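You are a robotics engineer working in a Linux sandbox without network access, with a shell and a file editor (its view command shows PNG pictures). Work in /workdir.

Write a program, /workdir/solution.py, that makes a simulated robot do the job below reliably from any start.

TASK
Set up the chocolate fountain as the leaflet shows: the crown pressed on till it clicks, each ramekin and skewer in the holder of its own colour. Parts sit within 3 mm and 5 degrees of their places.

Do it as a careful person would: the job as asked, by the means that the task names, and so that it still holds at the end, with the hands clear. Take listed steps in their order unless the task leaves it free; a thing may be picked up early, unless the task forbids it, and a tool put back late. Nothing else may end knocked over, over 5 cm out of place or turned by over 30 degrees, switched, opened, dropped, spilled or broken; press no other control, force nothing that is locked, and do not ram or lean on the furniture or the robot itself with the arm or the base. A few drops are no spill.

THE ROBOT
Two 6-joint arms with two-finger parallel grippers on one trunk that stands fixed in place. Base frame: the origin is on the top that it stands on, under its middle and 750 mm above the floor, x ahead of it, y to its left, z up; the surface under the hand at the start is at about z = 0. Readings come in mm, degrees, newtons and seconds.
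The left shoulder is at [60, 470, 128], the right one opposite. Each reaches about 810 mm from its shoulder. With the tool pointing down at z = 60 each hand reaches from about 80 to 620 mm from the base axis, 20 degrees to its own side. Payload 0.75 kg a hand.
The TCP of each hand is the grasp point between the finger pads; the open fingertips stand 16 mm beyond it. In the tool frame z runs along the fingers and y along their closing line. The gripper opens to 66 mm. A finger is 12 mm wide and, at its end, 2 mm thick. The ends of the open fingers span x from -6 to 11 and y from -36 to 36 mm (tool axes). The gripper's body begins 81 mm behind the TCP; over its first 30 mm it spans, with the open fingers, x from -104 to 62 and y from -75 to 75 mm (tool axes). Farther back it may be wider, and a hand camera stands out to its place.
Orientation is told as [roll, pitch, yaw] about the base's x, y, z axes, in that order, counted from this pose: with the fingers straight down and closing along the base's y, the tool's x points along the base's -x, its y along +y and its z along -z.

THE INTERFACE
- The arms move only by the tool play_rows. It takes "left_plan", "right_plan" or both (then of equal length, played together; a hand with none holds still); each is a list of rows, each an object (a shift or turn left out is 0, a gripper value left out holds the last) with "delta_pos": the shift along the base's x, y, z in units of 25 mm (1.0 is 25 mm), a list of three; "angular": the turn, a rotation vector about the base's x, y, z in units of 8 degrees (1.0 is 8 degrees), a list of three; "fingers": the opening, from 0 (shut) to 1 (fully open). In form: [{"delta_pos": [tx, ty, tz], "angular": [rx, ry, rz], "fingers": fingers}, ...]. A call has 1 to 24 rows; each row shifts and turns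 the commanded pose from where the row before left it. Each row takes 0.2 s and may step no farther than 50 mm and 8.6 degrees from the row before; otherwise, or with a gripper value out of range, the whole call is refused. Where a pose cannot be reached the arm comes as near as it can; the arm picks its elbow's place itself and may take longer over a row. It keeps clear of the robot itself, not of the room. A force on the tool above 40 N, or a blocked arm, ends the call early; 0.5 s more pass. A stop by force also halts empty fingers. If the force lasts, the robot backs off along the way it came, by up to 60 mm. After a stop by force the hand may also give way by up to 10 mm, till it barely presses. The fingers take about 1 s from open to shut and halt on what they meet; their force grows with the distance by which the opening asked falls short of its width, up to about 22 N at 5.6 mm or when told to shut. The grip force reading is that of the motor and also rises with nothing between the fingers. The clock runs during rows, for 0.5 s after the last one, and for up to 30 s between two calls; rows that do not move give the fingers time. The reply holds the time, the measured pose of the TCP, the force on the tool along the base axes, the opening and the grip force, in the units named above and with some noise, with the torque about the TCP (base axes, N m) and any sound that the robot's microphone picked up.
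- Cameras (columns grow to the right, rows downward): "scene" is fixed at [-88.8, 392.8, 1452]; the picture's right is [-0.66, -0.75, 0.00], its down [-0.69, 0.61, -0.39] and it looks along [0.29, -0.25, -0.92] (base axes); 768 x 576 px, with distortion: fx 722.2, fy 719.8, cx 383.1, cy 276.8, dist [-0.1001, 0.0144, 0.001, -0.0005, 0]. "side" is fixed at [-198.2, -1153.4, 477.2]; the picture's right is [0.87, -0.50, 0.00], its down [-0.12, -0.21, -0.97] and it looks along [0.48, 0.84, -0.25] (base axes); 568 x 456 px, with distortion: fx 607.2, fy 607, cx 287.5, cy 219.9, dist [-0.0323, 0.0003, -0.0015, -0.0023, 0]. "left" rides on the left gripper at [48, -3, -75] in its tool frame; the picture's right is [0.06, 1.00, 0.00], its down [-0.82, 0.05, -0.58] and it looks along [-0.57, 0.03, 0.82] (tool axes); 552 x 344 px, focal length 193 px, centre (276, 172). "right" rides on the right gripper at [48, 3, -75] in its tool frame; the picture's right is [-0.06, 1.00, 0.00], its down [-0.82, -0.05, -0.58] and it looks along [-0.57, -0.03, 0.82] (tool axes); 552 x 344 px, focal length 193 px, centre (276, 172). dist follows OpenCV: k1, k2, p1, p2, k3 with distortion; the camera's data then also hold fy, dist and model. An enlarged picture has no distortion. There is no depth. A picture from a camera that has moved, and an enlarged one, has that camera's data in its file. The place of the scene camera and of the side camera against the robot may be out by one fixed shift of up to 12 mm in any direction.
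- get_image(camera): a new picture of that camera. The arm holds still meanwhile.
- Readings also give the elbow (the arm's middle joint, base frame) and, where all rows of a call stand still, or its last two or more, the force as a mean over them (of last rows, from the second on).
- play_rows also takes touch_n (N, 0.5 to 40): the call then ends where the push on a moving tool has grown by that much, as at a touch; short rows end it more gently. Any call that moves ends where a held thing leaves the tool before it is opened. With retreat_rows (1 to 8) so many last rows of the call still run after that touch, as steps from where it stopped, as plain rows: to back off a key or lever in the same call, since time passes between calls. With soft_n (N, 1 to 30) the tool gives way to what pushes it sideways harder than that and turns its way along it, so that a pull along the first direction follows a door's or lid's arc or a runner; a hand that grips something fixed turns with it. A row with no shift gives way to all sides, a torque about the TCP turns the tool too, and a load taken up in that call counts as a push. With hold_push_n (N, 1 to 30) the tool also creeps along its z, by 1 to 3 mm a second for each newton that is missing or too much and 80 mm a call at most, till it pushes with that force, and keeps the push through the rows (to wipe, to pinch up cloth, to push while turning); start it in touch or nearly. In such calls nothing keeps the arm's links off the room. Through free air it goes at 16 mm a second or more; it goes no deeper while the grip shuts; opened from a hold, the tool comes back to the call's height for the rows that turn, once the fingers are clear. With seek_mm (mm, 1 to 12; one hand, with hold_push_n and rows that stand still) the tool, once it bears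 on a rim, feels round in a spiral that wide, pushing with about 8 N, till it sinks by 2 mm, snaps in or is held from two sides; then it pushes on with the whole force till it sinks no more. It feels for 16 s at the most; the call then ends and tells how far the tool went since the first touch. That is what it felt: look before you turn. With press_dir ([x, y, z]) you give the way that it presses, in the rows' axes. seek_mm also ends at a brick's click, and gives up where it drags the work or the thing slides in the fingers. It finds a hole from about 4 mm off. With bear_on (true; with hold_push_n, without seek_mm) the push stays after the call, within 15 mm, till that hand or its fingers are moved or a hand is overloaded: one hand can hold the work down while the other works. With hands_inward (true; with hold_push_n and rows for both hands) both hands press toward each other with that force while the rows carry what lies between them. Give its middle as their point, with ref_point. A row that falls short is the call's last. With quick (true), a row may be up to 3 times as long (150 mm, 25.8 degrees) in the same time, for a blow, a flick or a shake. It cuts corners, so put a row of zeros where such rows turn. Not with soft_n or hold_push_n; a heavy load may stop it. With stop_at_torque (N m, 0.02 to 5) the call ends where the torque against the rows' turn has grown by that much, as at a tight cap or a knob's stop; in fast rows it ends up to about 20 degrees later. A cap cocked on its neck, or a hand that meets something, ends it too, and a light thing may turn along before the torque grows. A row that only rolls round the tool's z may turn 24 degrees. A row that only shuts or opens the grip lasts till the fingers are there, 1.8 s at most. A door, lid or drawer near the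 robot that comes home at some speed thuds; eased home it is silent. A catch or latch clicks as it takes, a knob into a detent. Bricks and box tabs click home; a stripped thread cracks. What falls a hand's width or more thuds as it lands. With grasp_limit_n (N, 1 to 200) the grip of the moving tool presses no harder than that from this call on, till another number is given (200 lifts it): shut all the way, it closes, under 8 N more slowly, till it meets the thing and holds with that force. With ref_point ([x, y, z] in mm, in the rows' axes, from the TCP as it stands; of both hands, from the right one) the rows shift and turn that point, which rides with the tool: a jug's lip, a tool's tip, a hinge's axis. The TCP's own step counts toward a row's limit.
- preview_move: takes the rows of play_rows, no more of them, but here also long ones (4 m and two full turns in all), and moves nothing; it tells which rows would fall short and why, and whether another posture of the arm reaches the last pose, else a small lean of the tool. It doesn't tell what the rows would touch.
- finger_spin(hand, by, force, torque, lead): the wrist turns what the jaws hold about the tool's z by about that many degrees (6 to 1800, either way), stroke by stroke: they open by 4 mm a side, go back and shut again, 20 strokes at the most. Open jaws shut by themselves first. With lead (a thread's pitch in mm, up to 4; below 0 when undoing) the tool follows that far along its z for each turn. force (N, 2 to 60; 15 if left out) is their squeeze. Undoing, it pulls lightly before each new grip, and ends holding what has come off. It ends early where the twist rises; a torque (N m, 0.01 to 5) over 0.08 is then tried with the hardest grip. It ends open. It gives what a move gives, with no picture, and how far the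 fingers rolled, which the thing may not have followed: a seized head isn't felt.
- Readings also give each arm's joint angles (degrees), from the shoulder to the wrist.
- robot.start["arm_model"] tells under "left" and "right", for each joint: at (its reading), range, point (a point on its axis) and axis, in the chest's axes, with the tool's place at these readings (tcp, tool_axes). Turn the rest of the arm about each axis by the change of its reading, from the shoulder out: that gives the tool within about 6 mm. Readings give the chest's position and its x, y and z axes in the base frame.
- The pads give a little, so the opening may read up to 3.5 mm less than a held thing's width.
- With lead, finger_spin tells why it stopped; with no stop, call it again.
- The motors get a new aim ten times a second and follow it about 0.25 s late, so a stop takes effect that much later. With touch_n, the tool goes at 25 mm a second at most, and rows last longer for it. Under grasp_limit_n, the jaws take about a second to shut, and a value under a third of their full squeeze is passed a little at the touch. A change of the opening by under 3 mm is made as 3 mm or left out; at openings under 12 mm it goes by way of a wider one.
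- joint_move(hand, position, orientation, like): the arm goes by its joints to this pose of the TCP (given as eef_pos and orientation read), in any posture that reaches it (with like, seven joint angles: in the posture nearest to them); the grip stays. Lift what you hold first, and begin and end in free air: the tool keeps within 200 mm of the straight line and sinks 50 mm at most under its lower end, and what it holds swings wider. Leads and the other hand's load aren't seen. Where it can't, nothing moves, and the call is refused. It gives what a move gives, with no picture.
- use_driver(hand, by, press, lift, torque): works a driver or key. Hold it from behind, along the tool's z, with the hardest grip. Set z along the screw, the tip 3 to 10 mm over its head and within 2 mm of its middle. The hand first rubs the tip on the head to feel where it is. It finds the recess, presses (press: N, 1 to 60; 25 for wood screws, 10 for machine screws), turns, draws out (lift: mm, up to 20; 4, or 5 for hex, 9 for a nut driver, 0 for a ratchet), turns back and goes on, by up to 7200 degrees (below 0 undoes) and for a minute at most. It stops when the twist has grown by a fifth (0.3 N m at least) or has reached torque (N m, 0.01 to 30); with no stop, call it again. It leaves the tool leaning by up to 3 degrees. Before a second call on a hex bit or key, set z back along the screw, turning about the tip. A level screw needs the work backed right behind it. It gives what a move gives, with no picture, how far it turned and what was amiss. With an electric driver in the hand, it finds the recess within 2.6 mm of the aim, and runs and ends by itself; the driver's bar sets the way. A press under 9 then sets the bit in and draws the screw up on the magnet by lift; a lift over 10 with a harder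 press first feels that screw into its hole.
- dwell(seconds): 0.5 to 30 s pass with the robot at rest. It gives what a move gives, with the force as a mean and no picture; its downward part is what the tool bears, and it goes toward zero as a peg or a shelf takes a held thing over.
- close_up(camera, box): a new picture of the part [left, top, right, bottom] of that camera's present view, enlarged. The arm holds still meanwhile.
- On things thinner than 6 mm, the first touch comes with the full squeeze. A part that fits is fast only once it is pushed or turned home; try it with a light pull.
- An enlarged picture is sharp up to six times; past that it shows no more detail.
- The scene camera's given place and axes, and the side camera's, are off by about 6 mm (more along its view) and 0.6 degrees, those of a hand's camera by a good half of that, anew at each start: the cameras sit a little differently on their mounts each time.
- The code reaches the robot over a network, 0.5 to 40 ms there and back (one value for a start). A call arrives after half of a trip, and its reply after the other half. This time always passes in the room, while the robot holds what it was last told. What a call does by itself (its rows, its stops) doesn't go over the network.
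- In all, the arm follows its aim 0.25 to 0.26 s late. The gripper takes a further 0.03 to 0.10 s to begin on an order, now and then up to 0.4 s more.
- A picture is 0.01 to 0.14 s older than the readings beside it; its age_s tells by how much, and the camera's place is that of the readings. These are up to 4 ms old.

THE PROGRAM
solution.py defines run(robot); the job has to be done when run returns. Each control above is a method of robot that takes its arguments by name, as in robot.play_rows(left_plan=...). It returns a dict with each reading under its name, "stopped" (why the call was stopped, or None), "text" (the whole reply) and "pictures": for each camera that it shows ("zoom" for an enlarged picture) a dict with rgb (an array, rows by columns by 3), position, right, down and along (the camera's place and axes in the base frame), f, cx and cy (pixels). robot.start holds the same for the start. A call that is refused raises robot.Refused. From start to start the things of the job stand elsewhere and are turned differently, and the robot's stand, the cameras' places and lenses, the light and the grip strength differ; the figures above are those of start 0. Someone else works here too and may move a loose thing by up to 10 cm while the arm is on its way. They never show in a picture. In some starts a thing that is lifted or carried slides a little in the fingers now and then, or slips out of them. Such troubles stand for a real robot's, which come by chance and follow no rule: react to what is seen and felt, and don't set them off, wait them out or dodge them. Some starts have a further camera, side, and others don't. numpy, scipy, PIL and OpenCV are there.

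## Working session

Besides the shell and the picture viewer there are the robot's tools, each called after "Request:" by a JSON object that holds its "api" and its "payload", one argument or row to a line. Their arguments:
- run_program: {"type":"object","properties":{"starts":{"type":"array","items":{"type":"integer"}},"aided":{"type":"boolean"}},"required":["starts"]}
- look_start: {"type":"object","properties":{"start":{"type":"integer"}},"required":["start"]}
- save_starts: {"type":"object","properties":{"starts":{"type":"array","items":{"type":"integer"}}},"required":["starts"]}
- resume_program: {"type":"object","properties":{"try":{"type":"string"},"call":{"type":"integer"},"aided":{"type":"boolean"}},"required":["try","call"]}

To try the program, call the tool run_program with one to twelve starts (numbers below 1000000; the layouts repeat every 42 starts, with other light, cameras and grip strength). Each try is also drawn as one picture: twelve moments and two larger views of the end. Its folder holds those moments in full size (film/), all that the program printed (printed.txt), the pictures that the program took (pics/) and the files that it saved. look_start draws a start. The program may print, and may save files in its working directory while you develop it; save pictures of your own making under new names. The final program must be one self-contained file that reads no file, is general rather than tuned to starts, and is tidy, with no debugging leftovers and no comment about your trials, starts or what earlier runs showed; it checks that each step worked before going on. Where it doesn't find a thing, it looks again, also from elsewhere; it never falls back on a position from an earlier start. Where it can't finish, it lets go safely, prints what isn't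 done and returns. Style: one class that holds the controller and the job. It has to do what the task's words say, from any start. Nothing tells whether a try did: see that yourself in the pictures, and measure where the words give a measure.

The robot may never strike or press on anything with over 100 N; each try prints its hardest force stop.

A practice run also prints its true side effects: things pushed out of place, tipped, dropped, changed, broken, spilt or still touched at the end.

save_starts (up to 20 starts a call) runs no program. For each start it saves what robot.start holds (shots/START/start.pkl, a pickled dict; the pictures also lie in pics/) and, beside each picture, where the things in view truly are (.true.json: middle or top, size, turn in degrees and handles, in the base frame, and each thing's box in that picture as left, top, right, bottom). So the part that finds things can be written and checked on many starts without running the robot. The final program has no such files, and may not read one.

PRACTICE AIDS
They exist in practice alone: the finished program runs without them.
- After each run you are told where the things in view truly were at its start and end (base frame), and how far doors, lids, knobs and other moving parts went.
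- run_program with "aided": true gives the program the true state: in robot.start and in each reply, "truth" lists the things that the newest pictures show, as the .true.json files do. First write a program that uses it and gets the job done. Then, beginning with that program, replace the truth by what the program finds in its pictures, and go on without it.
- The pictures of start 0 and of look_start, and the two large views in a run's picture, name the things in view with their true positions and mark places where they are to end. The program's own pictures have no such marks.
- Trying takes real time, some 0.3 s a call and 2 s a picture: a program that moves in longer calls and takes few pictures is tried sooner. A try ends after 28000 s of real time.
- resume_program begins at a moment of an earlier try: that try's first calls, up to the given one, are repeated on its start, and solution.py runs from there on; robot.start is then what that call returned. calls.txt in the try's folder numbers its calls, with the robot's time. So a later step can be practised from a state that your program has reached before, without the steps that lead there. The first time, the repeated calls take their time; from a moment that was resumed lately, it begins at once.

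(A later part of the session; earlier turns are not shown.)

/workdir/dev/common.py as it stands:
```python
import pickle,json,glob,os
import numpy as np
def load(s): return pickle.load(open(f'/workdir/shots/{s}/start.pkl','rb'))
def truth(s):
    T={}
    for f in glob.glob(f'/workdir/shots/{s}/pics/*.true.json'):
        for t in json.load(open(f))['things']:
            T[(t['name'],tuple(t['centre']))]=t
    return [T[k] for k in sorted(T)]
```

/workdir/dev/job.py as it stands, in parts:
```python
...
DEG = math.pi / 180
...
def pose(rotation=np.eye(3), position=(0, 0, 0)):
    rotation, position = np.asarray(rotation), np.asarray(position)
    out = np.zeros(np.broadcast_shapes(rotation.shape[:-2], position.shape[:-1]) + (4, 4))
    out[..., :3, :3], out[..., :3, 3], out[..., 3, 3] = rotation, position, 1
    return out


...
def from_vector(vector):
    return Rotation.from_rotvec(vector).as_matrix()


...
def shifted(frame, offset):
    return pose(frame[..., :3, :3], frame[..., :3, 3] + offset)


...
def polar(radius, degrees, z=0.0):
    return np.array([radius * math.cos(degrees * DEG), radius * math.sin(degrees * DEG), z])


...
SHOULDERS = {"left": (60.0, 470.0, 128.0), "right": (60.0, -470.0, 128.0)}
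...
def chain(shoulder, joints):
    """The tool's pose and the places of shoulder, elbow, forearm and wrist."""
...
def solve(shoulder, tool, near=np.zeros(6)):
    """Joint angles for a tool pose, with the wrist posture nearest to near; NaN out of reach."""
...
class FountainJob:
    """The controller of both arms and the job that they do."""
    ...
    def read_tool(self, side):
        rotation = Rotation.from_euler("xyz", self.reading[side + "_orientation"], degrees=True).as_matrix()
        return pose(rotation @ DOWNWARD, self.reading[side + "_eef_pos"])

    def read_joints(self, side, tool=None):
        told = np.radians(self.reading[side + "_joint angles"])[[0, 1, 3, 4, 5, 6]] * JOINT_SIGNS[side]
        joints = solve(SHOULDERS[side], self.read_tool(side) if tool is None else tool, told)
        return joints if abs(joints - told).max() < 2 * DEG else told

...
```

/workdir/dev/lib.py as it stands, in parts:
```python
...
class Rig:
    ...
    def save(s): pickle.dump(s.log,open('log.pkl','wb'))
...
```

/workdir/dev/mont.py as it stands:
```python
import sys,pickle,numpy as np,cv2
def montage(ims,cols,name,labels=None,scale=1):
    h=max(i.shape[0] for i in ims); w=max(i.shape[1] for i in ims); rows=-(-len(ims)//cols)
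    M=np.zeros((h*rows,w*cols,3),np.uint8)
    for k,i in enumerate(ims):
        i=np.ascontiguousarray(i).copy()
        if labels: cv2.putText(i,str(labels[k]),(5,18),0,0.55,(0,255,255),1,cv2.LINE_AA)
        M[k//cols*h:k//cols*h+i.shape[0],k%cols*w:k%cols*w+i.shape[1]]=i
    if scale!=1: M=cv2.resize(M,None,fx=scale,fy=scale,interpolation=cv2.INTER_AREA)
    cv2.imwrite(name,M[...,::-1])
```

View /workdir/runs/014_start4/film.png

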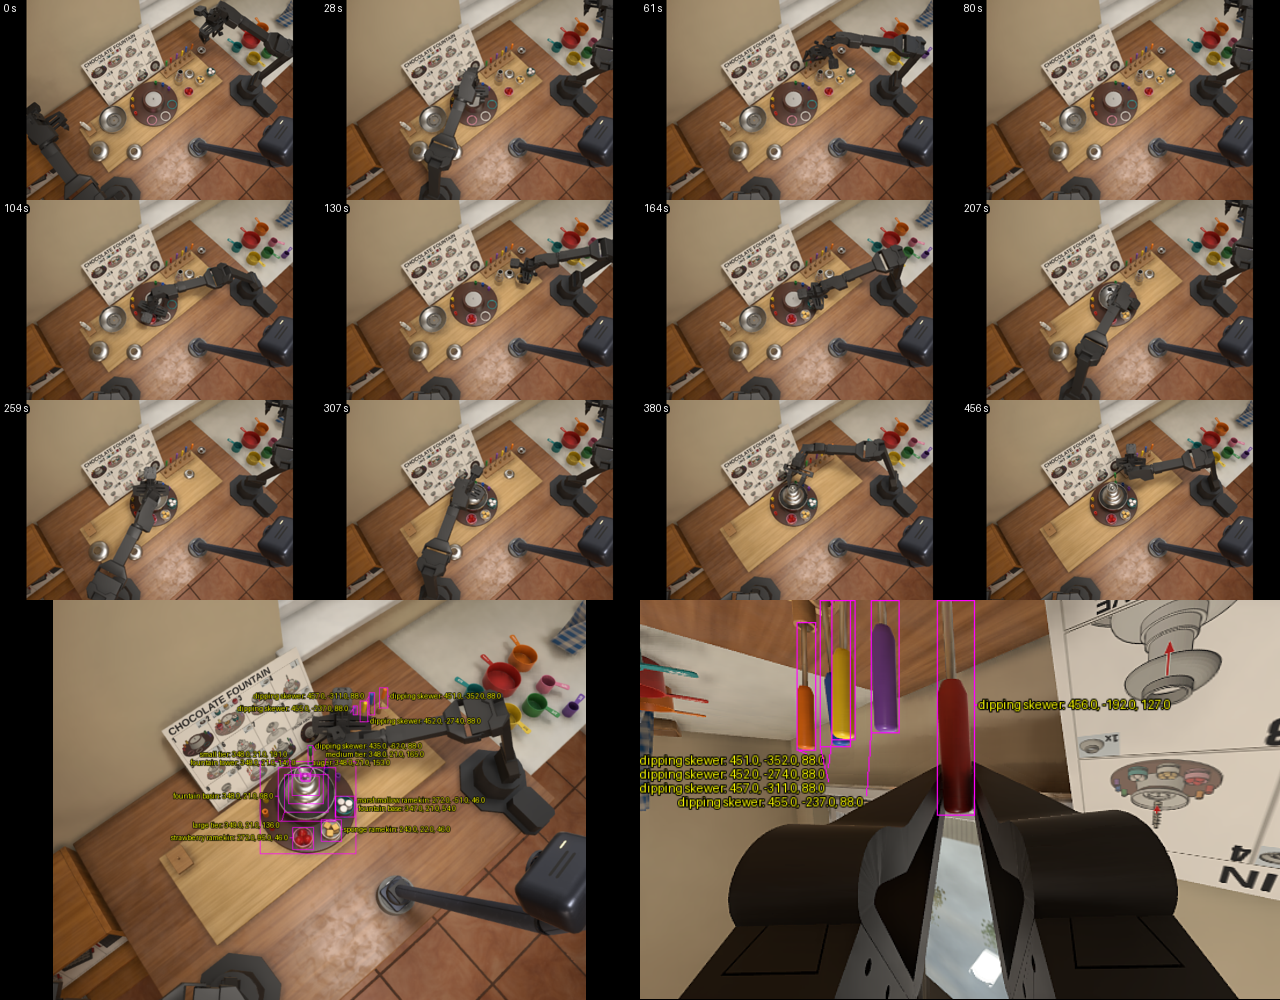

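```bash
cd /workdir/runs/014_start4 && cut -c1-170 log.txt | sed -n '231,400p' | grep -v '^  File\|^    [a-z~^(]'; ls fits | wc -l; python - <<'E'
import pickle
f=open('calls.pkl','rb'); s=pickle.load(f); n=0; C=[]
while True:
    try: C.append(pickle.load(f))
    except EOFError: break
print(C[59][2]['text']); print(C[59][2].keys())
import collections
c=collections.Counter(k for x in C for k in x[2]); print(c)
E
```

```text
 250 DONE large tier [0.4 0.3 1.8] t0.1
 250 INSTALL medium tier [193.7 271.7  11.4] t0.2 299s
 250   plan ('left', 20, 3.1) 0.8s
 251   travel left [-55. -30. 150.  -3.  40.   7.] err [ 0.2 -0.5  8. ]
 252    fit look_at medium tier 0.81 [194.9 273.   10.7] t0.2 moved [ 1.2  1.3 -0.7] 0.0deg
 255   settle 1 [-0.7  0.7 -0.1]
 256   grip 0 -> 42.0 24.9
 258    fit look_at medium tier 0.88 [197.4 272.1  41.7] t1.2 moved [ 1.8 -1.3  0.5] 0.3deg
 259   travel left [-58.  23.  52.  -0.  85.   1.] err [  5.3  -4.  -14.6]
 260    fit look_at medium tier 0.75 [352.5  17.2 217.3] t0.6 moved [-0.  0. -0.] 0.1deg
 260    locate look_at_seat large tier score 0.52 n 51 [-0.4 -0.3  0.3] [-0.16  0.02 -0.  ] sd [0.25 0.26 0.68]
 262   settle 0 [ 0.3 -0.4  0.7]
 264    fit look_at medium tier 0.77 [346.7  20.6 202.7] t0.3 moved [0. 0. 0.] 0.1deg
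 264    locate look_at_seat large tier score 0.71 n 41 [-0.   0.4 -0.4] [-0.12 -0.15  0.  ] sd [0.45 0.6  0.53]
 264   settle 0 [-0.4 -0.8  1.2]
 265   push h 39.9 short [-0.9  0.3 -0.1] F [9.5, -16.8, 4.7]
 267    fit look_at medium tier 0.78 [346.8  21.2 179.4] t0.7 moved [-0.   0.1  0.1] 0.0deg
 267    locate look_at_seat large tier score 0.62 n 78 [ 0.1 -0.2  0. ] [0.18 0.06 0.  ] sd [0.27 0.35 0.42]
 267   settle 0 [-0.3  0.3  0.8]
 268   push h 20.0 short [-0.8  0.9  3. ] F [2.3, -4.3, 4.2]
 269   push h 2.3 short [0.4 0.3 6.2] F [4.0, -6.5, 8.0]
 270   push h 2.1 short [ 0.6  0.1 12. ] F [1.7, -3.2, 14.2]
 271   push h 2.0 short [ 0.9 -0.5 19.8] F [1.1, -1.8, 17.8]
 272   push h 2.0 short [-0.2  0.2  0. ] F [-1.7, 3.6, -2.0]
 273   grip 56.0 -> 56.0 0.0
 275    fit look_at medium tier 0.62 [347.7  19.6 151.8] t0.3 moved [-2.1  1.7 -0.3] 2.5deg
 275 DONE medium tier [-0.3  0.6  1.7] t0.1
 275 INSTALL small tier [ 362.6 -266.4   11.4] t0.2 336s
 275   plan ('right', 65, 8.1) 1.7s
 277   travel left [ 50. -15.  85.   0. 100.   0.] err [-1.9 -1.5  8.9]
 278   travel right [ 40.  -2. 161.  13. -45.  -5.] err [-8.1  2.1 -1.3]
 279    fit look_at small tier 0.76 [ 363.1 -265.6   11.8] t0.0 moved [0.5 0.8 0.4] 0.2deg
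 285   settle 4 [ 0.1 -0.3 -0.6]
 286   grip 0 -> 35.8 25.2
 288    fit look_at small tier 0.77 [ 364.  -265.8   44.1] t0.7 moved [0.6 0.1 0.1] 0.1deg
 289   travel right [ 40.  32.  59.  64.  82. -86.] err [ 0.6  0.9 -8.5]
 290    fit look_at small tier 0.73 [348.3  20.6 225.6] t1.6 moved [-0.1  0.1  0. ] 0.2deg
 290    locate look_at_seat large tier score 0.57 n 146 [-0.9  3.1  0.5] [-0.05  0.49 -0.  ] sd [0.19 0.29 0.15]
 292   settle 0 [0.5 0.6 1.4]
 294    fit look_at small tier 0.67 [346.8  23.1 209.7] t0.3 moved [ 0.   0.1 -0. ] 0.1deg
 294    locate look_at_seat large tier score 0.57 n 152 [ 1.1 -1.8 -0.3] [ 0.38 -0.33 -0.  ] sd [0.19 0.26 0.18]
 295   settle 1 [ 0.2 -0.4  3.4]
 296   push h 14.2 short [ 0.  -0.5 -0.8] F [1.2, 0.8, 4.2]
 297   push h 1.9 short [-0.1  0.6  5.8] F [-5.9, -4.9, 4.8]
 298   push h 1.9 short [-0.3  0.8 11.6] F [7.3, 3.8, 14.5]
 299   push h 2.1 short [-0.5  1.6 19.7] F [5.5, 1.6, 18.5]
 300   push h 2.1 short [0.  0.2 0. ] F [2.6, 0.6, 3.4]
 301   grip 49.8 -> 49.8 0.0
 303    fit look_at small tier 0.70 [348.4  22.2 179.3] t0.1 moved [ 0.7 -1.  -0.1] 2.4deg
 303 NOT SEATED small tier [0.4 1.3 2. ] t0.1
 303 INSTALL crown [ 432.5 -429.9   22.7] t1.4 379s
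 303   plan ('right', 30, 0.9) 0.5s
 304   travel right [ -2.  -7. 131.  28.  32. -54.] err [-2.1 -1.3  5.2]
 305    fit look_at crown 0.14 [ 432.8 -426.8   22.7] t1.1 moved [0.4 3.1 0.1] 0.5deg
 305    fit look_at crown 0.80 [ 438.4 -444.6    3.4] t0.2 moved [  6.1 -14.9 -19.3] 1.6deg
 308   settle 1 [ 0.   0.1 -0.4]
 309   grip 0 -> 49.2 24.8
 311    fit look_at crown 0.72 [ 441.  -444.6   32.1] t0.6 moved [ 1.1  1.3 -2.2] 0.3deg
 312   travel right [59. 25. 50.  1. 75. -2.] err [-0.9  4.3 -4. ]
 313    fit look_at crown 0.68 [348.1  25.8 241. ] t0.8 moved [ 0.1  0.1 -0.1] 0.0deg
 313    locate look_at_seat large tier score 0.76 n 83 [-0.7  1.3  0.5] [-0.47 -0.24 -0.  ] sd [0.25 0.36 0.52]
 315   settle 0 [ 0.6 -0.5 -2.1]
 317    fit look_at crown 0.71 [348.4  22.5 215.6] t0.7 moved [ 0.1  0.1 -0.1] 0.1deg
 317    locate look_at_seat large tier score 0.89 n 25 [ 0.4 -0.1  0. ] [-0.14 -0.05 -0.  ] sd [0.37 0.48 0.6 ]
 317   settle 0 [-0.1  0.2 -0.5]
 318   push h 10.1 short [-0.4 -1.2  8.7] F [7.3, 13.9, 10.1]
 319   push h 3.6 short [ 0.1 -0.1  8.2] F [-0.1, 1.0, 7.6]
 320   push h 3.6 short [-0.2 -0.6  7.6] F [-4.4, -8.2, 1.5]
 321 TEXT heard: snap
 321   push h 2.3 short [ 0.5  1.6 12.2] F [4.2, 8.0, 13.8]
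 322   push h 2.5 short [ 0.3  0.8 20.4] F [2.4, 4.0, 18.8]
 323   push h 2.5 short [0.2 0.2 0. ] F [4.5, 8.4, 5.8]
 324   grip 63.2 -> 63.4 0.2
 326    fit look_at crown 0.71 [345.9  19.6 205.8] t0.0 moved [-3.  -4.   0.9] 2.3deg
 326 NOT SEATED crown [-2.9 -1.5  3.3] t0.7
 326 INSTALL skewer [ 456.  -155.5   27.5] t0.8 414s
 326   plan ('right', 15, 0.4) 0.7s
 327   travel right [ 35.  19.  71.   9.  77. -37.] err [ 1.5 -0.5  5.6]
 328    fit look_at skewer 0.82 [ 456.6 -151.4   24.3] t4.0 moved [ 1.3  0.3 -3.4] 3.5deg
 334   settle 4 [0.3 0.5 0.4]
 335   grip 0 -> 10.6 25.2
 337    fit look_at skewer 0.80 [ 457.8 -152.4   63.5] t3.6 moved [-0.6 -0.5 -0.9] 0.4deg
 338   travel right [47. 32. 49.  1. 84. -3.] err [-2.2  1.2  0. ]
 339    fit look_at skewer 0.76 [431.6 -61.5  75.1] t1.1 moved [-0.1 -0.2 -0.6] 1.0deg
 340    locate look_at_seat plate score 0.65 n 160 [ 1.1  1.5 -1.3] [ 0.35  0.23 -0.07] sd [0.36 0.46 0.93]
 342    fit look_at skewer 0.74 [436.8 -63.2  60.7] t0.7 moved [ 0. -0. -0.] 0.0deg
 343    locate look_at_seat plate score 0.67 n 161 [-0.   0.5 -0.4] [ 0.14  0.08 -0.08] sd [0.29 0.42 0.79]
 344   settle 1 [ 0.6 -0.   1.2]
 345   push h 18.8 short [ 0.3  0.3 -3.2] F [14.6, 16.2, 3.2]
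 346   push h 0.9 short [0.5 0.3 4.9] F [11.9, 12.8, 5.6]
 347   push h 1.0 short [-0.  -0.   0.1] F [9.7, 11.2, 2.3]
 348   grip 24.6 -> 24.6 0.1
 350    fit look_at skewer 0.81 [436.6 -58.   22.7] t1.0 moved [0.7 0.2 0.1] 0.2deg
 350 NOT SEATED skewer [1.8 1.8 0.9] t0.7
 350 INSTALL skewer [ 456.3 -194.3   27.2] t2.9 436s
 350   plan ('right', 60, 5.6) 0.7s
 352   travel right [ 60.  29.  79. -60.  92. 108.] err [-1.6  1.   4.3]
 353    fit look_at skewer 0.73 [ 458.5 -195.1   23.2] t2.4 moved [ 3.5 -1.5 -3.9] 1.3deg
 356   settle 1 [-0.4  0.1  1.2]
 357   grip 0 -> 9.0 25.3
 359    fit look_at skewer 0.70 [ 459.  -194.    59.9] t2.5 moved [ 0.3  0.3 -1.9] 0.2deg
 359 Traceback (most recent call last):
    FountainJob(robot).run()
RuntimeError: no clear way

 359 END 447s cpu 40s
125
time: 93.2
left_eef_pos: [245.5, 706.5, 343.0]
left_orientation: [2.9, -13.5, 47.9]
left_ft_force: [0.7, -0.1, -0.5]
left_torque: [0.04, 0.0, 0.02]
left_opening: 66.0
left_grasp_force: 0.1
left_joint angles: [-50.4, -16.4, 0.0, 86.0, -2.3, 96.8, -2.7]
left_elbow: [42.0, 449.2, 433.0]
right_eef_pos: [270.7, -174.6, 75.6]
right_orientation: [0.9, -18.7, 56.8]
right_ft_force: [0.3, 1.3, -8.6]
right_torque: [0.28, -0.18, -0.06]
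right_opening: 52.4
right_grasp_force: 24.8
right_joint angles: [53.4, -2.1, 0.0, 125.5, 3.3, 38.0, -5.9]
right_elbow: [89.1, -431.0, 430.2]
right joints allow a turn about the tool's z of: [180.0, -170.0]
chest position: [-0.1, 0.1, 128.0]
chest axes: [[1.0, 0.0, 0.0], [0.0, 1.0, 0.0], [0.0, 0.0, 1.0]]
dict_keys(['stopped', 'text', 'time', 'left_eef_pos', 'left_orientation', 'left_ft_force', 'left_torque', 'left_opening', 'left_grasp_force', 'left_joint angles', 'left_elbow', 'right_eef_pos', 'right_orientation', 'right_ft_force', 'right_torque', 'right_opening', 'right_grasp_force', 'right_joint angles', 'right_elbow', "right joints allow a turn about the tool's z of", 'chest position', 'chest axes'])
Counter({'stopped': 359, 'text': 359, 'time': 243, 'left_eef_pos': 243, 'left_orientation': 243, 'left_ft_force': 243, 'left_torque': 243, 'left_opening': 243, 'left_grasp_force': 243, 'left_joint angles': 243, 'left_elbow': 243, 'right_eef_pos': 243, 'right_orientation': 243, 'right_ft_force': 243, 'right_torque': 243, 'right_opening': 243, 'right_grasp_force': 243, 'right_joint angles': 243, 'right_elbow': 243, 'chest position': 243, 'chest axes': 243, "right joints allow a turn about the tool's z of": 128, 'pictures': 116, "left joints allow a turn about the tool's z of": 115, 'left_mean force': 26, 'right_mean force': 26, '1.00 times; it has an f, cx and cy of its own': 18, '2.19 times; it has an f, cx and cy of its own': 4, '1.07 times; it has an f, cx and cy of its own': 4, '2.06 times; it has an f, cx and cy of its own': 3, '3.22 times; it has an f, cx and cy of its own': 3, '2.25 times; it has an f, cx and cy of its own': 3, '2.26 times; it has an f, cx and cy of its own': 3, '1.09 times; it has an f, cx and cy of its own': 3, '2.12 times; it has an f, cx and cy of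 its own': 2, '2.95 times; it has an f, cx and cy of its own': 2, '5.93 times; it has an f, cx and cy of its own': 2, '3.15 times; it has an f, cx and cy of its own': 2, '2.24 times; it has an f, cx and cy of its own': 2, '2.81 times; it has an f, cx and cy of its own': 2, '1.83 times; it has an f, cx and cy of its own': 2, '1.66 times; it has an f, cx and cy of its own': 2, '2.29 times; it has an f, cx and cy of its own': 2, '0.93 times; it has an f, cx and cy of its own': 1, '3.17 times; it has an f, cx and cy of its own': 1, '1.75 times; it has an f, cx and cy of its own': 1, '1.87 times; it has an f, cx and cy of its own': 1, '1.90 times; it has an f, cx and cy of its own': 1, '1.82 times; it has an f, cx and cy of its own': 1, '3.33 times; it has an f, cx and cy of its own': 1, '3.35 times; it has an f, cx and cy of its own': 1, '2.68 times; it has an f, cx and cy of its own': 1, '2.53 times; it has an f, cx and cy of its own': 1, '2.37 times; it has an f, cx and cy of its own': 1, '2.15 times; it has an f, cx and cy of its own': 1, '2.72 times; it has an f, cx and cy of its own': 1, '2.80 times; it has an f, cx and cy of its own': 1, '2.61 times; it has an f, cx and cy of its own': 1, '2.40 times; it has an f, cx and cy of its own': 1, '2.21 times; it has an f, cx and cy of its own': 1, '4.46 times; it has an f, cx and cy of its own': 1, '5.87 times; it has an f, cx and cy of its own': 1, '5.68 times; it has an f, cx and cy of its own': 1, '5.79 times; it has an f, cx and cy of its own': 1, '5.91 times; it has an f, cx and cy of its own': 1, '5.71 times; it has an f, cx and cy of its own': 1, '5.90 times; it has an f, cx and cy of its own': 1, '5.83 times; it has an f, cx and cy of its own': 1, '5.77 times; it has an f, cx and cy of its own': 1, '3.81 times; it has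 an f, cx and cy of its own': 1, '3.03 times; it has an f, cx and cy of its own': 1, '2.20 times; it has an f, cx and cy of its own': 1, '2.96 times; it has an f, cx and cy of its own': 1, '2.23 times; it has an f, cx and cy of its own': 1, '3.02 times; it has an f, cx and cy of its own': 1, '3.19 times; it has an f, cx and cy of its own': 1, '1.39 times; it has an f, cx and cy of its own': 1, '1.43 times; it has an f, cx and cy of its own': 1, '2.28 times; it has an f, cx and cy of its own': 1, '2.27 times; it has an f, cx and cy of its own': 1, '1.71 times; it has an f, cx and cy of its own': 1, '1.10 times; it has an f, cx and cy of its own': 1, '1.81 times; it has an f, cx and cy of its own': 1, '1.33 times; it has an f, cx and cy of its own': 1, '2.34 times; it has an f, cx and cy of its own': 1, '1.84 times; it has an f, cx and cy of its own': 1, '1.64 times; it has an f, cx and cy of its own': 1, '1.45 times; it has an f, cx and cy of its own': 1, '1.16 times; it has an f, cx and cy of its own': 1, '2.39 times; it has an f, cx and cy of its own': 1, '3.24 times; it has an f, cx and cy of its own': 1, '1.68 times; it has an f, cx and cy of its own': 1, '1.52 times; it has an f, cx and cy of its own': 1, '3.51 times; it has an f, cx and cy of its own': 1, '3.34 times; it has an f, cx and cy of its own': 1, '2.90 times; it has an f, cx and cy of its own': 1, '1.97 times; it has an f, cx and cy of its own': 1, 'heard': 1, '3.53 times; it has an f, cx and cy of its own': 1, '2.55 times; it has an f, cx and cy of its own': 1, '1.69 times; it has an f, cx and cy of its own': 1})
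```

```bash
cd /workdir/dev && cat > rec.py <<'E'
import pickle, numpy as np, cv2, glob
import job as J
def calls(run):
    f=open(glob.glob('/workdir/runs/%03d_*'%run)[0]+'/calls.pkl','rb'); s=pickle.load(f); C=[]
    while True:
        try: C.append(pickle.load(f))
        except Exception: break
    return s,C
def picture(C,n):
    p=dict(next(iter(C[n-1][2]['pictures'].values()))); p['rgb']=cv2.imdecode(p['rgb'],1); return p
E
cat > t17.py <<'E'
import sys; from rec import *; from job import *
np.set_printoptions(precision=2,suppress=True,linewidth=170)
D=[]
for run in map(int,sys.argv[1:]):
  s,C=calls(run)
  class R: start=s
  j=FountainJob(R); cmd={k:j.read_tool(k) for k in j.arms}; way={k:np.zeros(6) for k in j.arms}
  for n,(name,kw,r) in enumerate(C):
    if name!='play_rows': continue
    side='left' if 'left_plan' in kw else 'right'; q0=j.read_joints(side)
    for row in kw[side+'_plan']:
        cmd[side]=pose(from_vector(np.array(row.get('angular',[0,0,0]))*8*DEG)@cmd[side][:3,:3],cmd[side][:3,3]+25*np.array(row.get('delta_pos',[0,0,0])))
    j.reading=r; q=j.read_joints(side); qc=solve(SHOULDERS[side],cmd[side],q)
    if r['stopped']: cmd[side]=j.read_tool(side); continue
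    if len(kw[side+'_plan'])>=6 and abs(q-q0).max()>8*DEG:
        T,pl=chain(np.zeros(3),q); u=polar(1,q[0]/DEG)
        D.append(np.r_[np.degrees(qc-q),np.degrees(q-q0),np.degrees(q),T[:3,3]@u,pl[1]@u,pl[3]@u,r[side+'_opening']*(r[side+'_grasp_force']>10),n+1,side=='left'])
D=np.array(D); np.save('sag.npy',D)
for d in D[np.argsort(D[:,18])]: print(d[:6],np.sign(d[6:12]).astype(int)[[1,2,4]],d[[13,14,16]].round(),d[18:].round())
E
python t17.py 14
```

```text
[-0.04  0.8  -0.19  0.49 -0.38 -0.6 ] [-1  1 -1] [-31. 150.  40.] [ 233. -105.  159.    0.  251.    1.]
[-0.07  0.83 -0.5  -0.28 -0.35  0.5 ] [-1  1 -1] [-28. 142.  52.] [236. -89. 186.   0. 109.   0.]
[-0.04  1.06 -0.22  0.17 -0.55 -0.14] [-1  1  1] [-27. 146.  39.] [253. -85. 178.   0. 218.   1.]
[ 0.09  0.24 -0.21 -0.71 -0.51  0.92] [-1  1 -1] [-18. 133.  49.] [287. -34. 236.   0.  87.   0.]
[ 0.48 -0.85 -0.02 -0.27 -0.1   0.69] [-1 -1  1] [-15.  83. 102.] [292. -18. 262.   0. 133.   0.]
[ 0.4  -0.66  0.3  -0.33 -0.21  0.42] [-1  1 -1] [-15.  85. 100.] [294. -22. 259.   0.   4.   0.]
[-0.03 -0.5   0.45  0.13 -0.32 -0.28] [-1  1 -1] [-16.  85. 100.] [294. -23. 258.   0.   3.   1.]
[ 0.25 -0.82 -0.04 -0.45 -0.17  0.41] [-1 -1  1] [-15.  85. 100.] [295. -23. 259.   0.  30.   0.]
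[ 0.15 -0.62  0.43  0.07  0.02 -0.25] [-1  1  1] [-15.  84. 100.] [298. -21. 259.   0. 276.   1.]
[-0.08 -0.35 -0.48 -0.17  0.27 -0.13] [-1 -1  1] [-16.  87.  96.] [304. -26. 258.   0.  17.   1.]
[-0.39  1.16 -0.88 -0.67 -0.62  0.78] [ 1  1 -1] [ -2. 162. -43.] [326.  49. 152.   0. 278.   0.]
[ 0.19  0.89 -1.28 -0.37 -0.11  0.14] [ 1  1 -1] [ -7. 127.  43.] [343.  25. 284.   0.  54.   0.]
[ 0.49  0.73 -0.24 -0.83 -1.1   1.  ] [-1  1 -1] [ -8. 131.  34.] [351.  19. 268.   0. 304.   0.]
[-0.04 -0.68  0.13  0.27 -0.48  0.11] [-1  1 -1] [ -6. 102.  77.] [354.  28. 326.   0.   9.   1.]
[ 0.53 -1.   -0.33 -1.02 -0.25  0.93] [-1 -1  1] [-9. 89. 81.] [372.  12. 307.   0.  29.   0.]
[-0.13 -0.33 -0.11  0.2  -0.17 -0.95] [-1  1 -1] [ -9. 106.  61.] [384.  14. 311.   0. 165.   1.]
[ 0.22 -1.27  0.45 -0.47 -1.1  -0.15] [-1  1 -1] [ 3. 90. 83.] [390.  77. 377.   0.  25.   0.]
[-0.09  0.43 -0.65 -0.02 -0.2  -0.02] [ 1  1 -1] [ 5. 88. 83.] [399.  84. 384.   0.   7.   1.]
[-0.26  0.66 -1.14  0.38  0.1  -0.28] [ 1 -1 -1] [30. 79. 90.] [420. 201. 485.   0. 135.   1.]
[ 0.12  0.49 -0.93 -0.28 -0.18  0.23] [ 1 -1 -1] [10. 82. 84.] [423. 109. 409.   0.  19.   0.]
[-0.19  0.22 -0.29  0.5  -0.65  0.51] [-1  1  1] [29. 76. 95.] [444. 196. 486.   0. 351.   0.]
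[-0.39 -0.32  0.42  0.22 -1.97 -0.22] [ 1 -1 -1] [ -2. 100.  47.] [461.  51. 348.   0.  11.   1.]
[ 0.05  0.24 -0.85 -0.28  0.49 -0.17] [ 1 -1  1] [ 29.  50. 109.] [467. 199. 494.   0.  13.   1.]
[-0.1   0.49 -1.43 -0.26  0.27  0.33] [ 1 -1  1] [19. 96. 53.] [468. 152. 425.  52. 120.   0.]
[ 0.52 -1.94  1.6  -0.72 -2.76  0.63] [-1  1 -1] [ 1. 97. 48.] [478.  65. 362.   0.  15.   1.]
[ 0.22 -1.57  1.15  0.13 -2.31 -0.63] [-1  1 -1] [ 2. 95. 50.] [480.  71. 369.   0.  27.   0.]
[ 0.01  0.2  -0.78 -0.53  0.31 -0.2 ] [ 1 -1  1] [ 37.  36. 117.] [482. 230. 517.   0.  23.   0.]
[ 0.01  0.38 -0.68 -0.33  0.42 -0.02] [-1  1  1] [19. 70. 79.] [495. 154. 454.   0. 327.   0.]
[-0.43 -1.52  0.62  1.14 -1.63 -1.25] [-1  1 -1] [ 5. 92. 48.] [498.  87. 385.   0.  21.   0.]
[ 0.08 -1.04 -0.38 -1.84  0.25  1.57] [-1  1  1] [  4. 106.  30.] [503.  79. 361.   0. 216.   1.]
[-0.08  0.66 -2.01  0.02  1.01 -0.07] [ 1 -1  1] [30. 78. 62.] [521. 200. 485.  53.  95.   0.]
[-0.54 -1.72 -0.04  1.15 -0.68 -0.92] [-1 -1  1] [36. 55. 88.] [529. 224. 524.   0. 163.   1.]
[-0.24 -0.43  0.06  1.01 -1.01 -0.54] [ 1 -1  1] [37. 55. 88.] [529. 229. 528.  57. 143.   1.]
[ 0.19  0.26 -0.7  -1.5   0.06  1.6 ] [ 1  1 -1] [ 10. 102.  28.] [530. 112. 390.  41. 206.   1.]
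[ 0.19 -1.46 -0.06  0.03 -0.14  0.06] [-1  1  1] [ 7. 76. 52.] [532.  96. 394.  41. 197.   1.]
[ 0.25 -1.48 -0.02 -0.12 -0.52 -0.5 ] [ 1 -1  1] [33. 58. 84.] [533. 214. 514.  36. 289.   0.]
[-0.05 -1.5   0.04  0.17 -0.57  0.26] [-1  1 -1] [22. 64. 74.] [535. 169. 468.  48. 230.   1.]
[-0.07  0.44 -1.26  0.14  0.54 -0.08] [ 1 -1  1] [24. 53. 83.] [538. 177. 470.   8. 174.   1.]
[-0.28  0.31 -1.09  0.26  0.45 -0.21] [ 1 -1  1] [25. 52. 83.] [542. 182. 475.  42. 259.   1.]
[-0.24  0.27 -1.23  0.29  0.64 -0.07] [ 1 -1  1] [26. 51. 84.] [543. 185. 477.  48. 226.   1.]
[ 0.02  0.75 -2.01 -0.4   0.93  0.29] [ 1 -1  1] [32. 50. 85.] [553. 209. 506.  11. 338.   0.]
[ 0.07  0.61 -1.84 -0.48  0.98  0.48] [ 1 -1  1] [25. 50. 76.] [568. 182. 473.  49. 312.   0.]
[ 0.31  0.45 -2.12 -0.72  0.19  0.24] [ 1 -1  1] [50. 43. 79.] [596. 268. 567.  52.  62.   0.]
[ 0.12  0.27 -0.92 -0.88  0.62  0.74] [ 1  1 -1] [41. 62. 27.] [688. 242. 535.   0. 189.   1.]
```

```bash
cd /workdir/dev && cat > t18.py <<'E'
import sys; from rec import *; from job import *
np.set_printoptions(precision=2,suppress=True,linewidth=170)
def data(run):
  s,C=calls(run)
  class R: start=s
  j=FountainJob(R); cmd={k:j.read_tool(k) for k in j.arms}; D={k:[] for k in j.arms}; ok={k:True for k in j.arms}
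  print({k:(s[k+'_eef_pos'],s[k+'_orientation']) for k in j.arms})
  for n,(name,kw,r) in enumerate(C):
    if name!='play_rows': continue
    side='left' if 'left_plan' in kw else 'right'; q0=j.read_joints(side); P=[cmd[side]]
    for row in kw[side+'_plan']:
        cmd[side]=pose(from_vector(np.array(row.get('angular',[0,0,0]))*8*DEG)@cmd[side][:3,:3],cmd[side][:3,3]+25*np.array(row.get('delta_pos',[0,0,0]))); P.append(cmd[side])
    j.reading=r; q=j.read_joints(side)
    if r['stopped']: ok[side]=False
    if ok[side] and len(P)>=4 and abs(q-q0).max()>3*DEG and abs(q[4])>20*DEG:
        Q=solve(SHOULDERS[side],np.array(P[-8:]),q); way=np.zeros(6); lag=np.radians([.3,1.5,1,.3,.3,.3])
        y=Q[0].copy()
        for x in Q[1:]: y=np.clip(y,x-lag,x+lag)
        way=(Q[-1]-y)/lag
        T,pl=chain(np.zeros(3),q); u=polar(1,q[0]/DEG)
        D[side].append((cmd[side],q,way,T[:3,3]@u,pl[1]@u,pl[3]@u,n+1))
  return D
for run in map(int,sys.argv[1:]):
 for side,D in data(run).items():
  cmd,q,way,tu,eu,wu,N=(np.array(x) for x in zip(*D)); good=abs(way)>.95
  def res(p,off,grav,show=False):
    c=shifted(cmd@pose(from_vector(p[:3]*DEG*off)),p[3:6]*off); r=np.degrees(solve(SHOULDERS[side],c,q)-q); out=[]
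    for k in range(6):
        g={1:(eu+wu)/600,2:(wu+tu-2*eu)/600,4:(tu-wu)/100}.get(k,0*eu)*grav
        A=np.c_[way[:,k],np.ones(len(r)),g,g*way[:,k]][good[:,k]]; b=r[good[:,k],k]; x=np.linalg.solve(A.T@A+1e-3*np.eye(4),A.T@b); out.append(b-A@x)
        if show: print('   J%d'%(k+1),x,'rms %.2f n %d'%(out[-1].std(),len(b)))
    return np.r_[np.concatenate(out),p*.02]
  for off,grav in((0,0),(1,0),(1,1)):
    p=least_squares(res,np.zeros(6),args=(off,grav),loss='soft_l1',f_scale=.2).x; print(side,off,grav,p); res(p,off,grav,True)
E
python t18.py 14
```

```text
{'left': ([397.0, 470.8, 299.4], [-0.1, 0.8, 0.1]), 'right': ([354.8, -346.3, 305.3], [-0.4, 0.5, 0.1])}
left 0 0 [0. 0. 0. 0. 0. 0.]
   J1 [ 0.06 -0.01  0.    0.  ] rms 0.19 n 32
   J2 [0.61 0.04 0.   0.  ] rms 0.75 n 33
   J3 [ 0.47 -0.68  0.    0.  ] rms 0.54 n 45
   J4 [-0.11 -0.22  0.    0.  ] rms 0.78 n 28
   J5 [0.32 0.01 0.   0.  ] rms 0.68 n 49
   J6 [-0.05  0.08  0.    0.  ] rms 0.68 n 36
left 1 0 [-0.01 -1.06 -0.01 -0.67 -0.27  5.75]
   J1 [ 0.1  -0.03  0.    0.  ] rms 0.13 n 32
   J2 [ 0.54 -0.82  0.    0.  ] rms 0.42 n 33
   J3 [ 0.47 -0.58  0.    0.  ] rms 0.22 n 45
   J4 [0.17 0.02 0.   0.  ] rms 0.36 n 28
   J5 [ 0.23 -0.12  0.    0.  ] rms 0.28 n 49
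   J6 [ 0.15 -0.06  0.    0.  ] rms 0.26 n 36
left 1 1 [-0.   -1.01 -0.   -0.51 -0.07  5.14]
   J1 [0.1  0.01 0.   0.  ] rms 0.12 n 32
   J2 [ 0.22 -0.12 -0.97  0.56] rms 0.15 n 33
   J3 [ 0.4  -0.23 -0.26  0.05] rms 0.21 n 45
   J4 [ 0.17 -0.    0.    0.  ] rms 0.35 n 28
   J5 [ 0.26 -0.08 -0.18 -0.06] rms 0.26 n 49
   J6 [ 0.15 -0.03  0.    0.  ] rms 0.25 n 36
right 0 0 [0. 0. 0. 0. 0. 0.]
   J1 [-0.02  0.13  0.    0.  ] rms 0.27 n 36
   J2 [0.75 0.03 0.   0.  ] rms 0.53 n 43
   J3 [ 0.47 -0.72  0.    0.  ] rms 0.53 n 48
   J4 [ 0.03 -0.47  0.    0.  ] rms 0.58 n 35
   J5 [ 0.39 -0.07  0.    0.  ] rms 0.53 n 50
   J6 [0.07 0.4  0.   0.  ] rms 0.65 n 36
right 1 0 [-0.3  -0.8   0.01 -1.94 -0.14  5.17]
   J1 [0.11 0.07 0.   0.  ] rms 0.15 n 36
   J2 [ 0.62 -0.9   0.    0.  ] rms 0.30 n 43
   J3 [ 0.38 -0.5   0.    0.  ] rms 0.27 n 48
   J4 [ 0.1  -0.06  0.    0.  ] rms 0.26 n 35
   J5 [0.25 0.04 0.   0.  ] rms 0.21 n 50
   J6 [0.17 0.19 0.   0.  ] rms 0.28 n 36
right 1 1 [-0.28 -0.78  0.02 -1.79 -0.41  5.03]
   J1 [0.11 0.04 0.   0.  ] rms 0.14 n 36
   J2 [ 0.3  -0.41 -0.68  0.46] rms 0.14 n 43
   J3 [ 0.17  0.49 -1.    0.23] rms 0.20 n 48
   J4 [ 0.1  -0.08  0.    0.  ] rms 0.27 n 35
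   J5 [ 0.18  0.05 -0.02  0.13] rms 0.20 n 50
   J6 [0.17 0.18 0.   0.  ] rms 0.29 n 36
```

```bash
cd /workdir/dev && python - <<'E'
from common import *
np.set_printoptions(precision=2,suppress=True,linewidth=170)
O=np.array([[load(s)[k+'_orientation'] for k in('left','right')] for s in range(44)])
print(O.mean(0),O.min(0),O.max(0))
E
cd /workdir/runs/014_start4/fits && python - <<'E'
import sys; sys.path.insert(0,'/workdir/dev')
from mont import montage
import cv2,glob
names=['0052_0','0305_1','0064_0','0074_0','0144_0','0164_0','0176_0','0188_1','0198_0','0208_0','0231_1','0250_0','0294_1','0317_1','0326_0','0343_0','0350_0','0359_0']
import inspect; print(inspect.getsource(montage))
E
```

```text
[[ 0.33  0.65 -0.12]
 [-0.35  0.63  0.14]] [[-0.1  0.4 -0.3]
 [-0.6  0.4 -0.1]] [[1.2 0.9 0.1]
 [0.  0.9 0.3]]
def montage(ims,cols,name,labels=None,scale=1):
    h=max(i.shape[0] for i in ims); w=max(i.shape[1] for i in ims); rows=-(-len(ims)//cols)
    M=np.zeros((h*rows,w*cols,3),np.uint8)
    for k,i in enumerate(ims):
        i=np.ascontiguousarray(i).copy()
        if labels: cv2.putText(i,str(labels[k]),(5,18),0,0.55,(0,255,255),1,cv2.LINE_AA)
        M[k//cols*h:k//cols*h+i.shape[0],k%cols*w:k%cols*w+i.shape[1]]=i
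    if scale!=1: M=cv2.resize(M,None,fx=scale,fy=scale,interpolation=cv2.INTER_AREA)
    cv2.imwrite(name,M[...,::-1])
```

```bash
cd /workdir/dev && cat > m.py <<'E'
"""python m.py RUN cols name name ... : montage of fit overlays"""
import sys,glob,cv2; from mont import montage
d=glob.glob('/workdir/runs/%03d_*'%int(sys.argv[1]))[0]; ims=[]
for n in sys.argv[3:]:
    a,_,b=n.partition('_'); ims+=[cv2.imread(f)[...,::-1] for f in sorted(glob.glob('%s/fits/%04d_%s.jpg'%(d,int(a),b or '*')))]
cols=int(sys.argv[2]); montage(ims,cols,'/workdir/dev/m.png',scale=min(1,1500/400/cols))
E
python m.py 14 5 52_0 305_1 74_0 144_0 164_0 176_0 188_1 198_0 208_0 231_1 250_0 294_1 317_1 326_0 343_0
```

```text
(no output)
```

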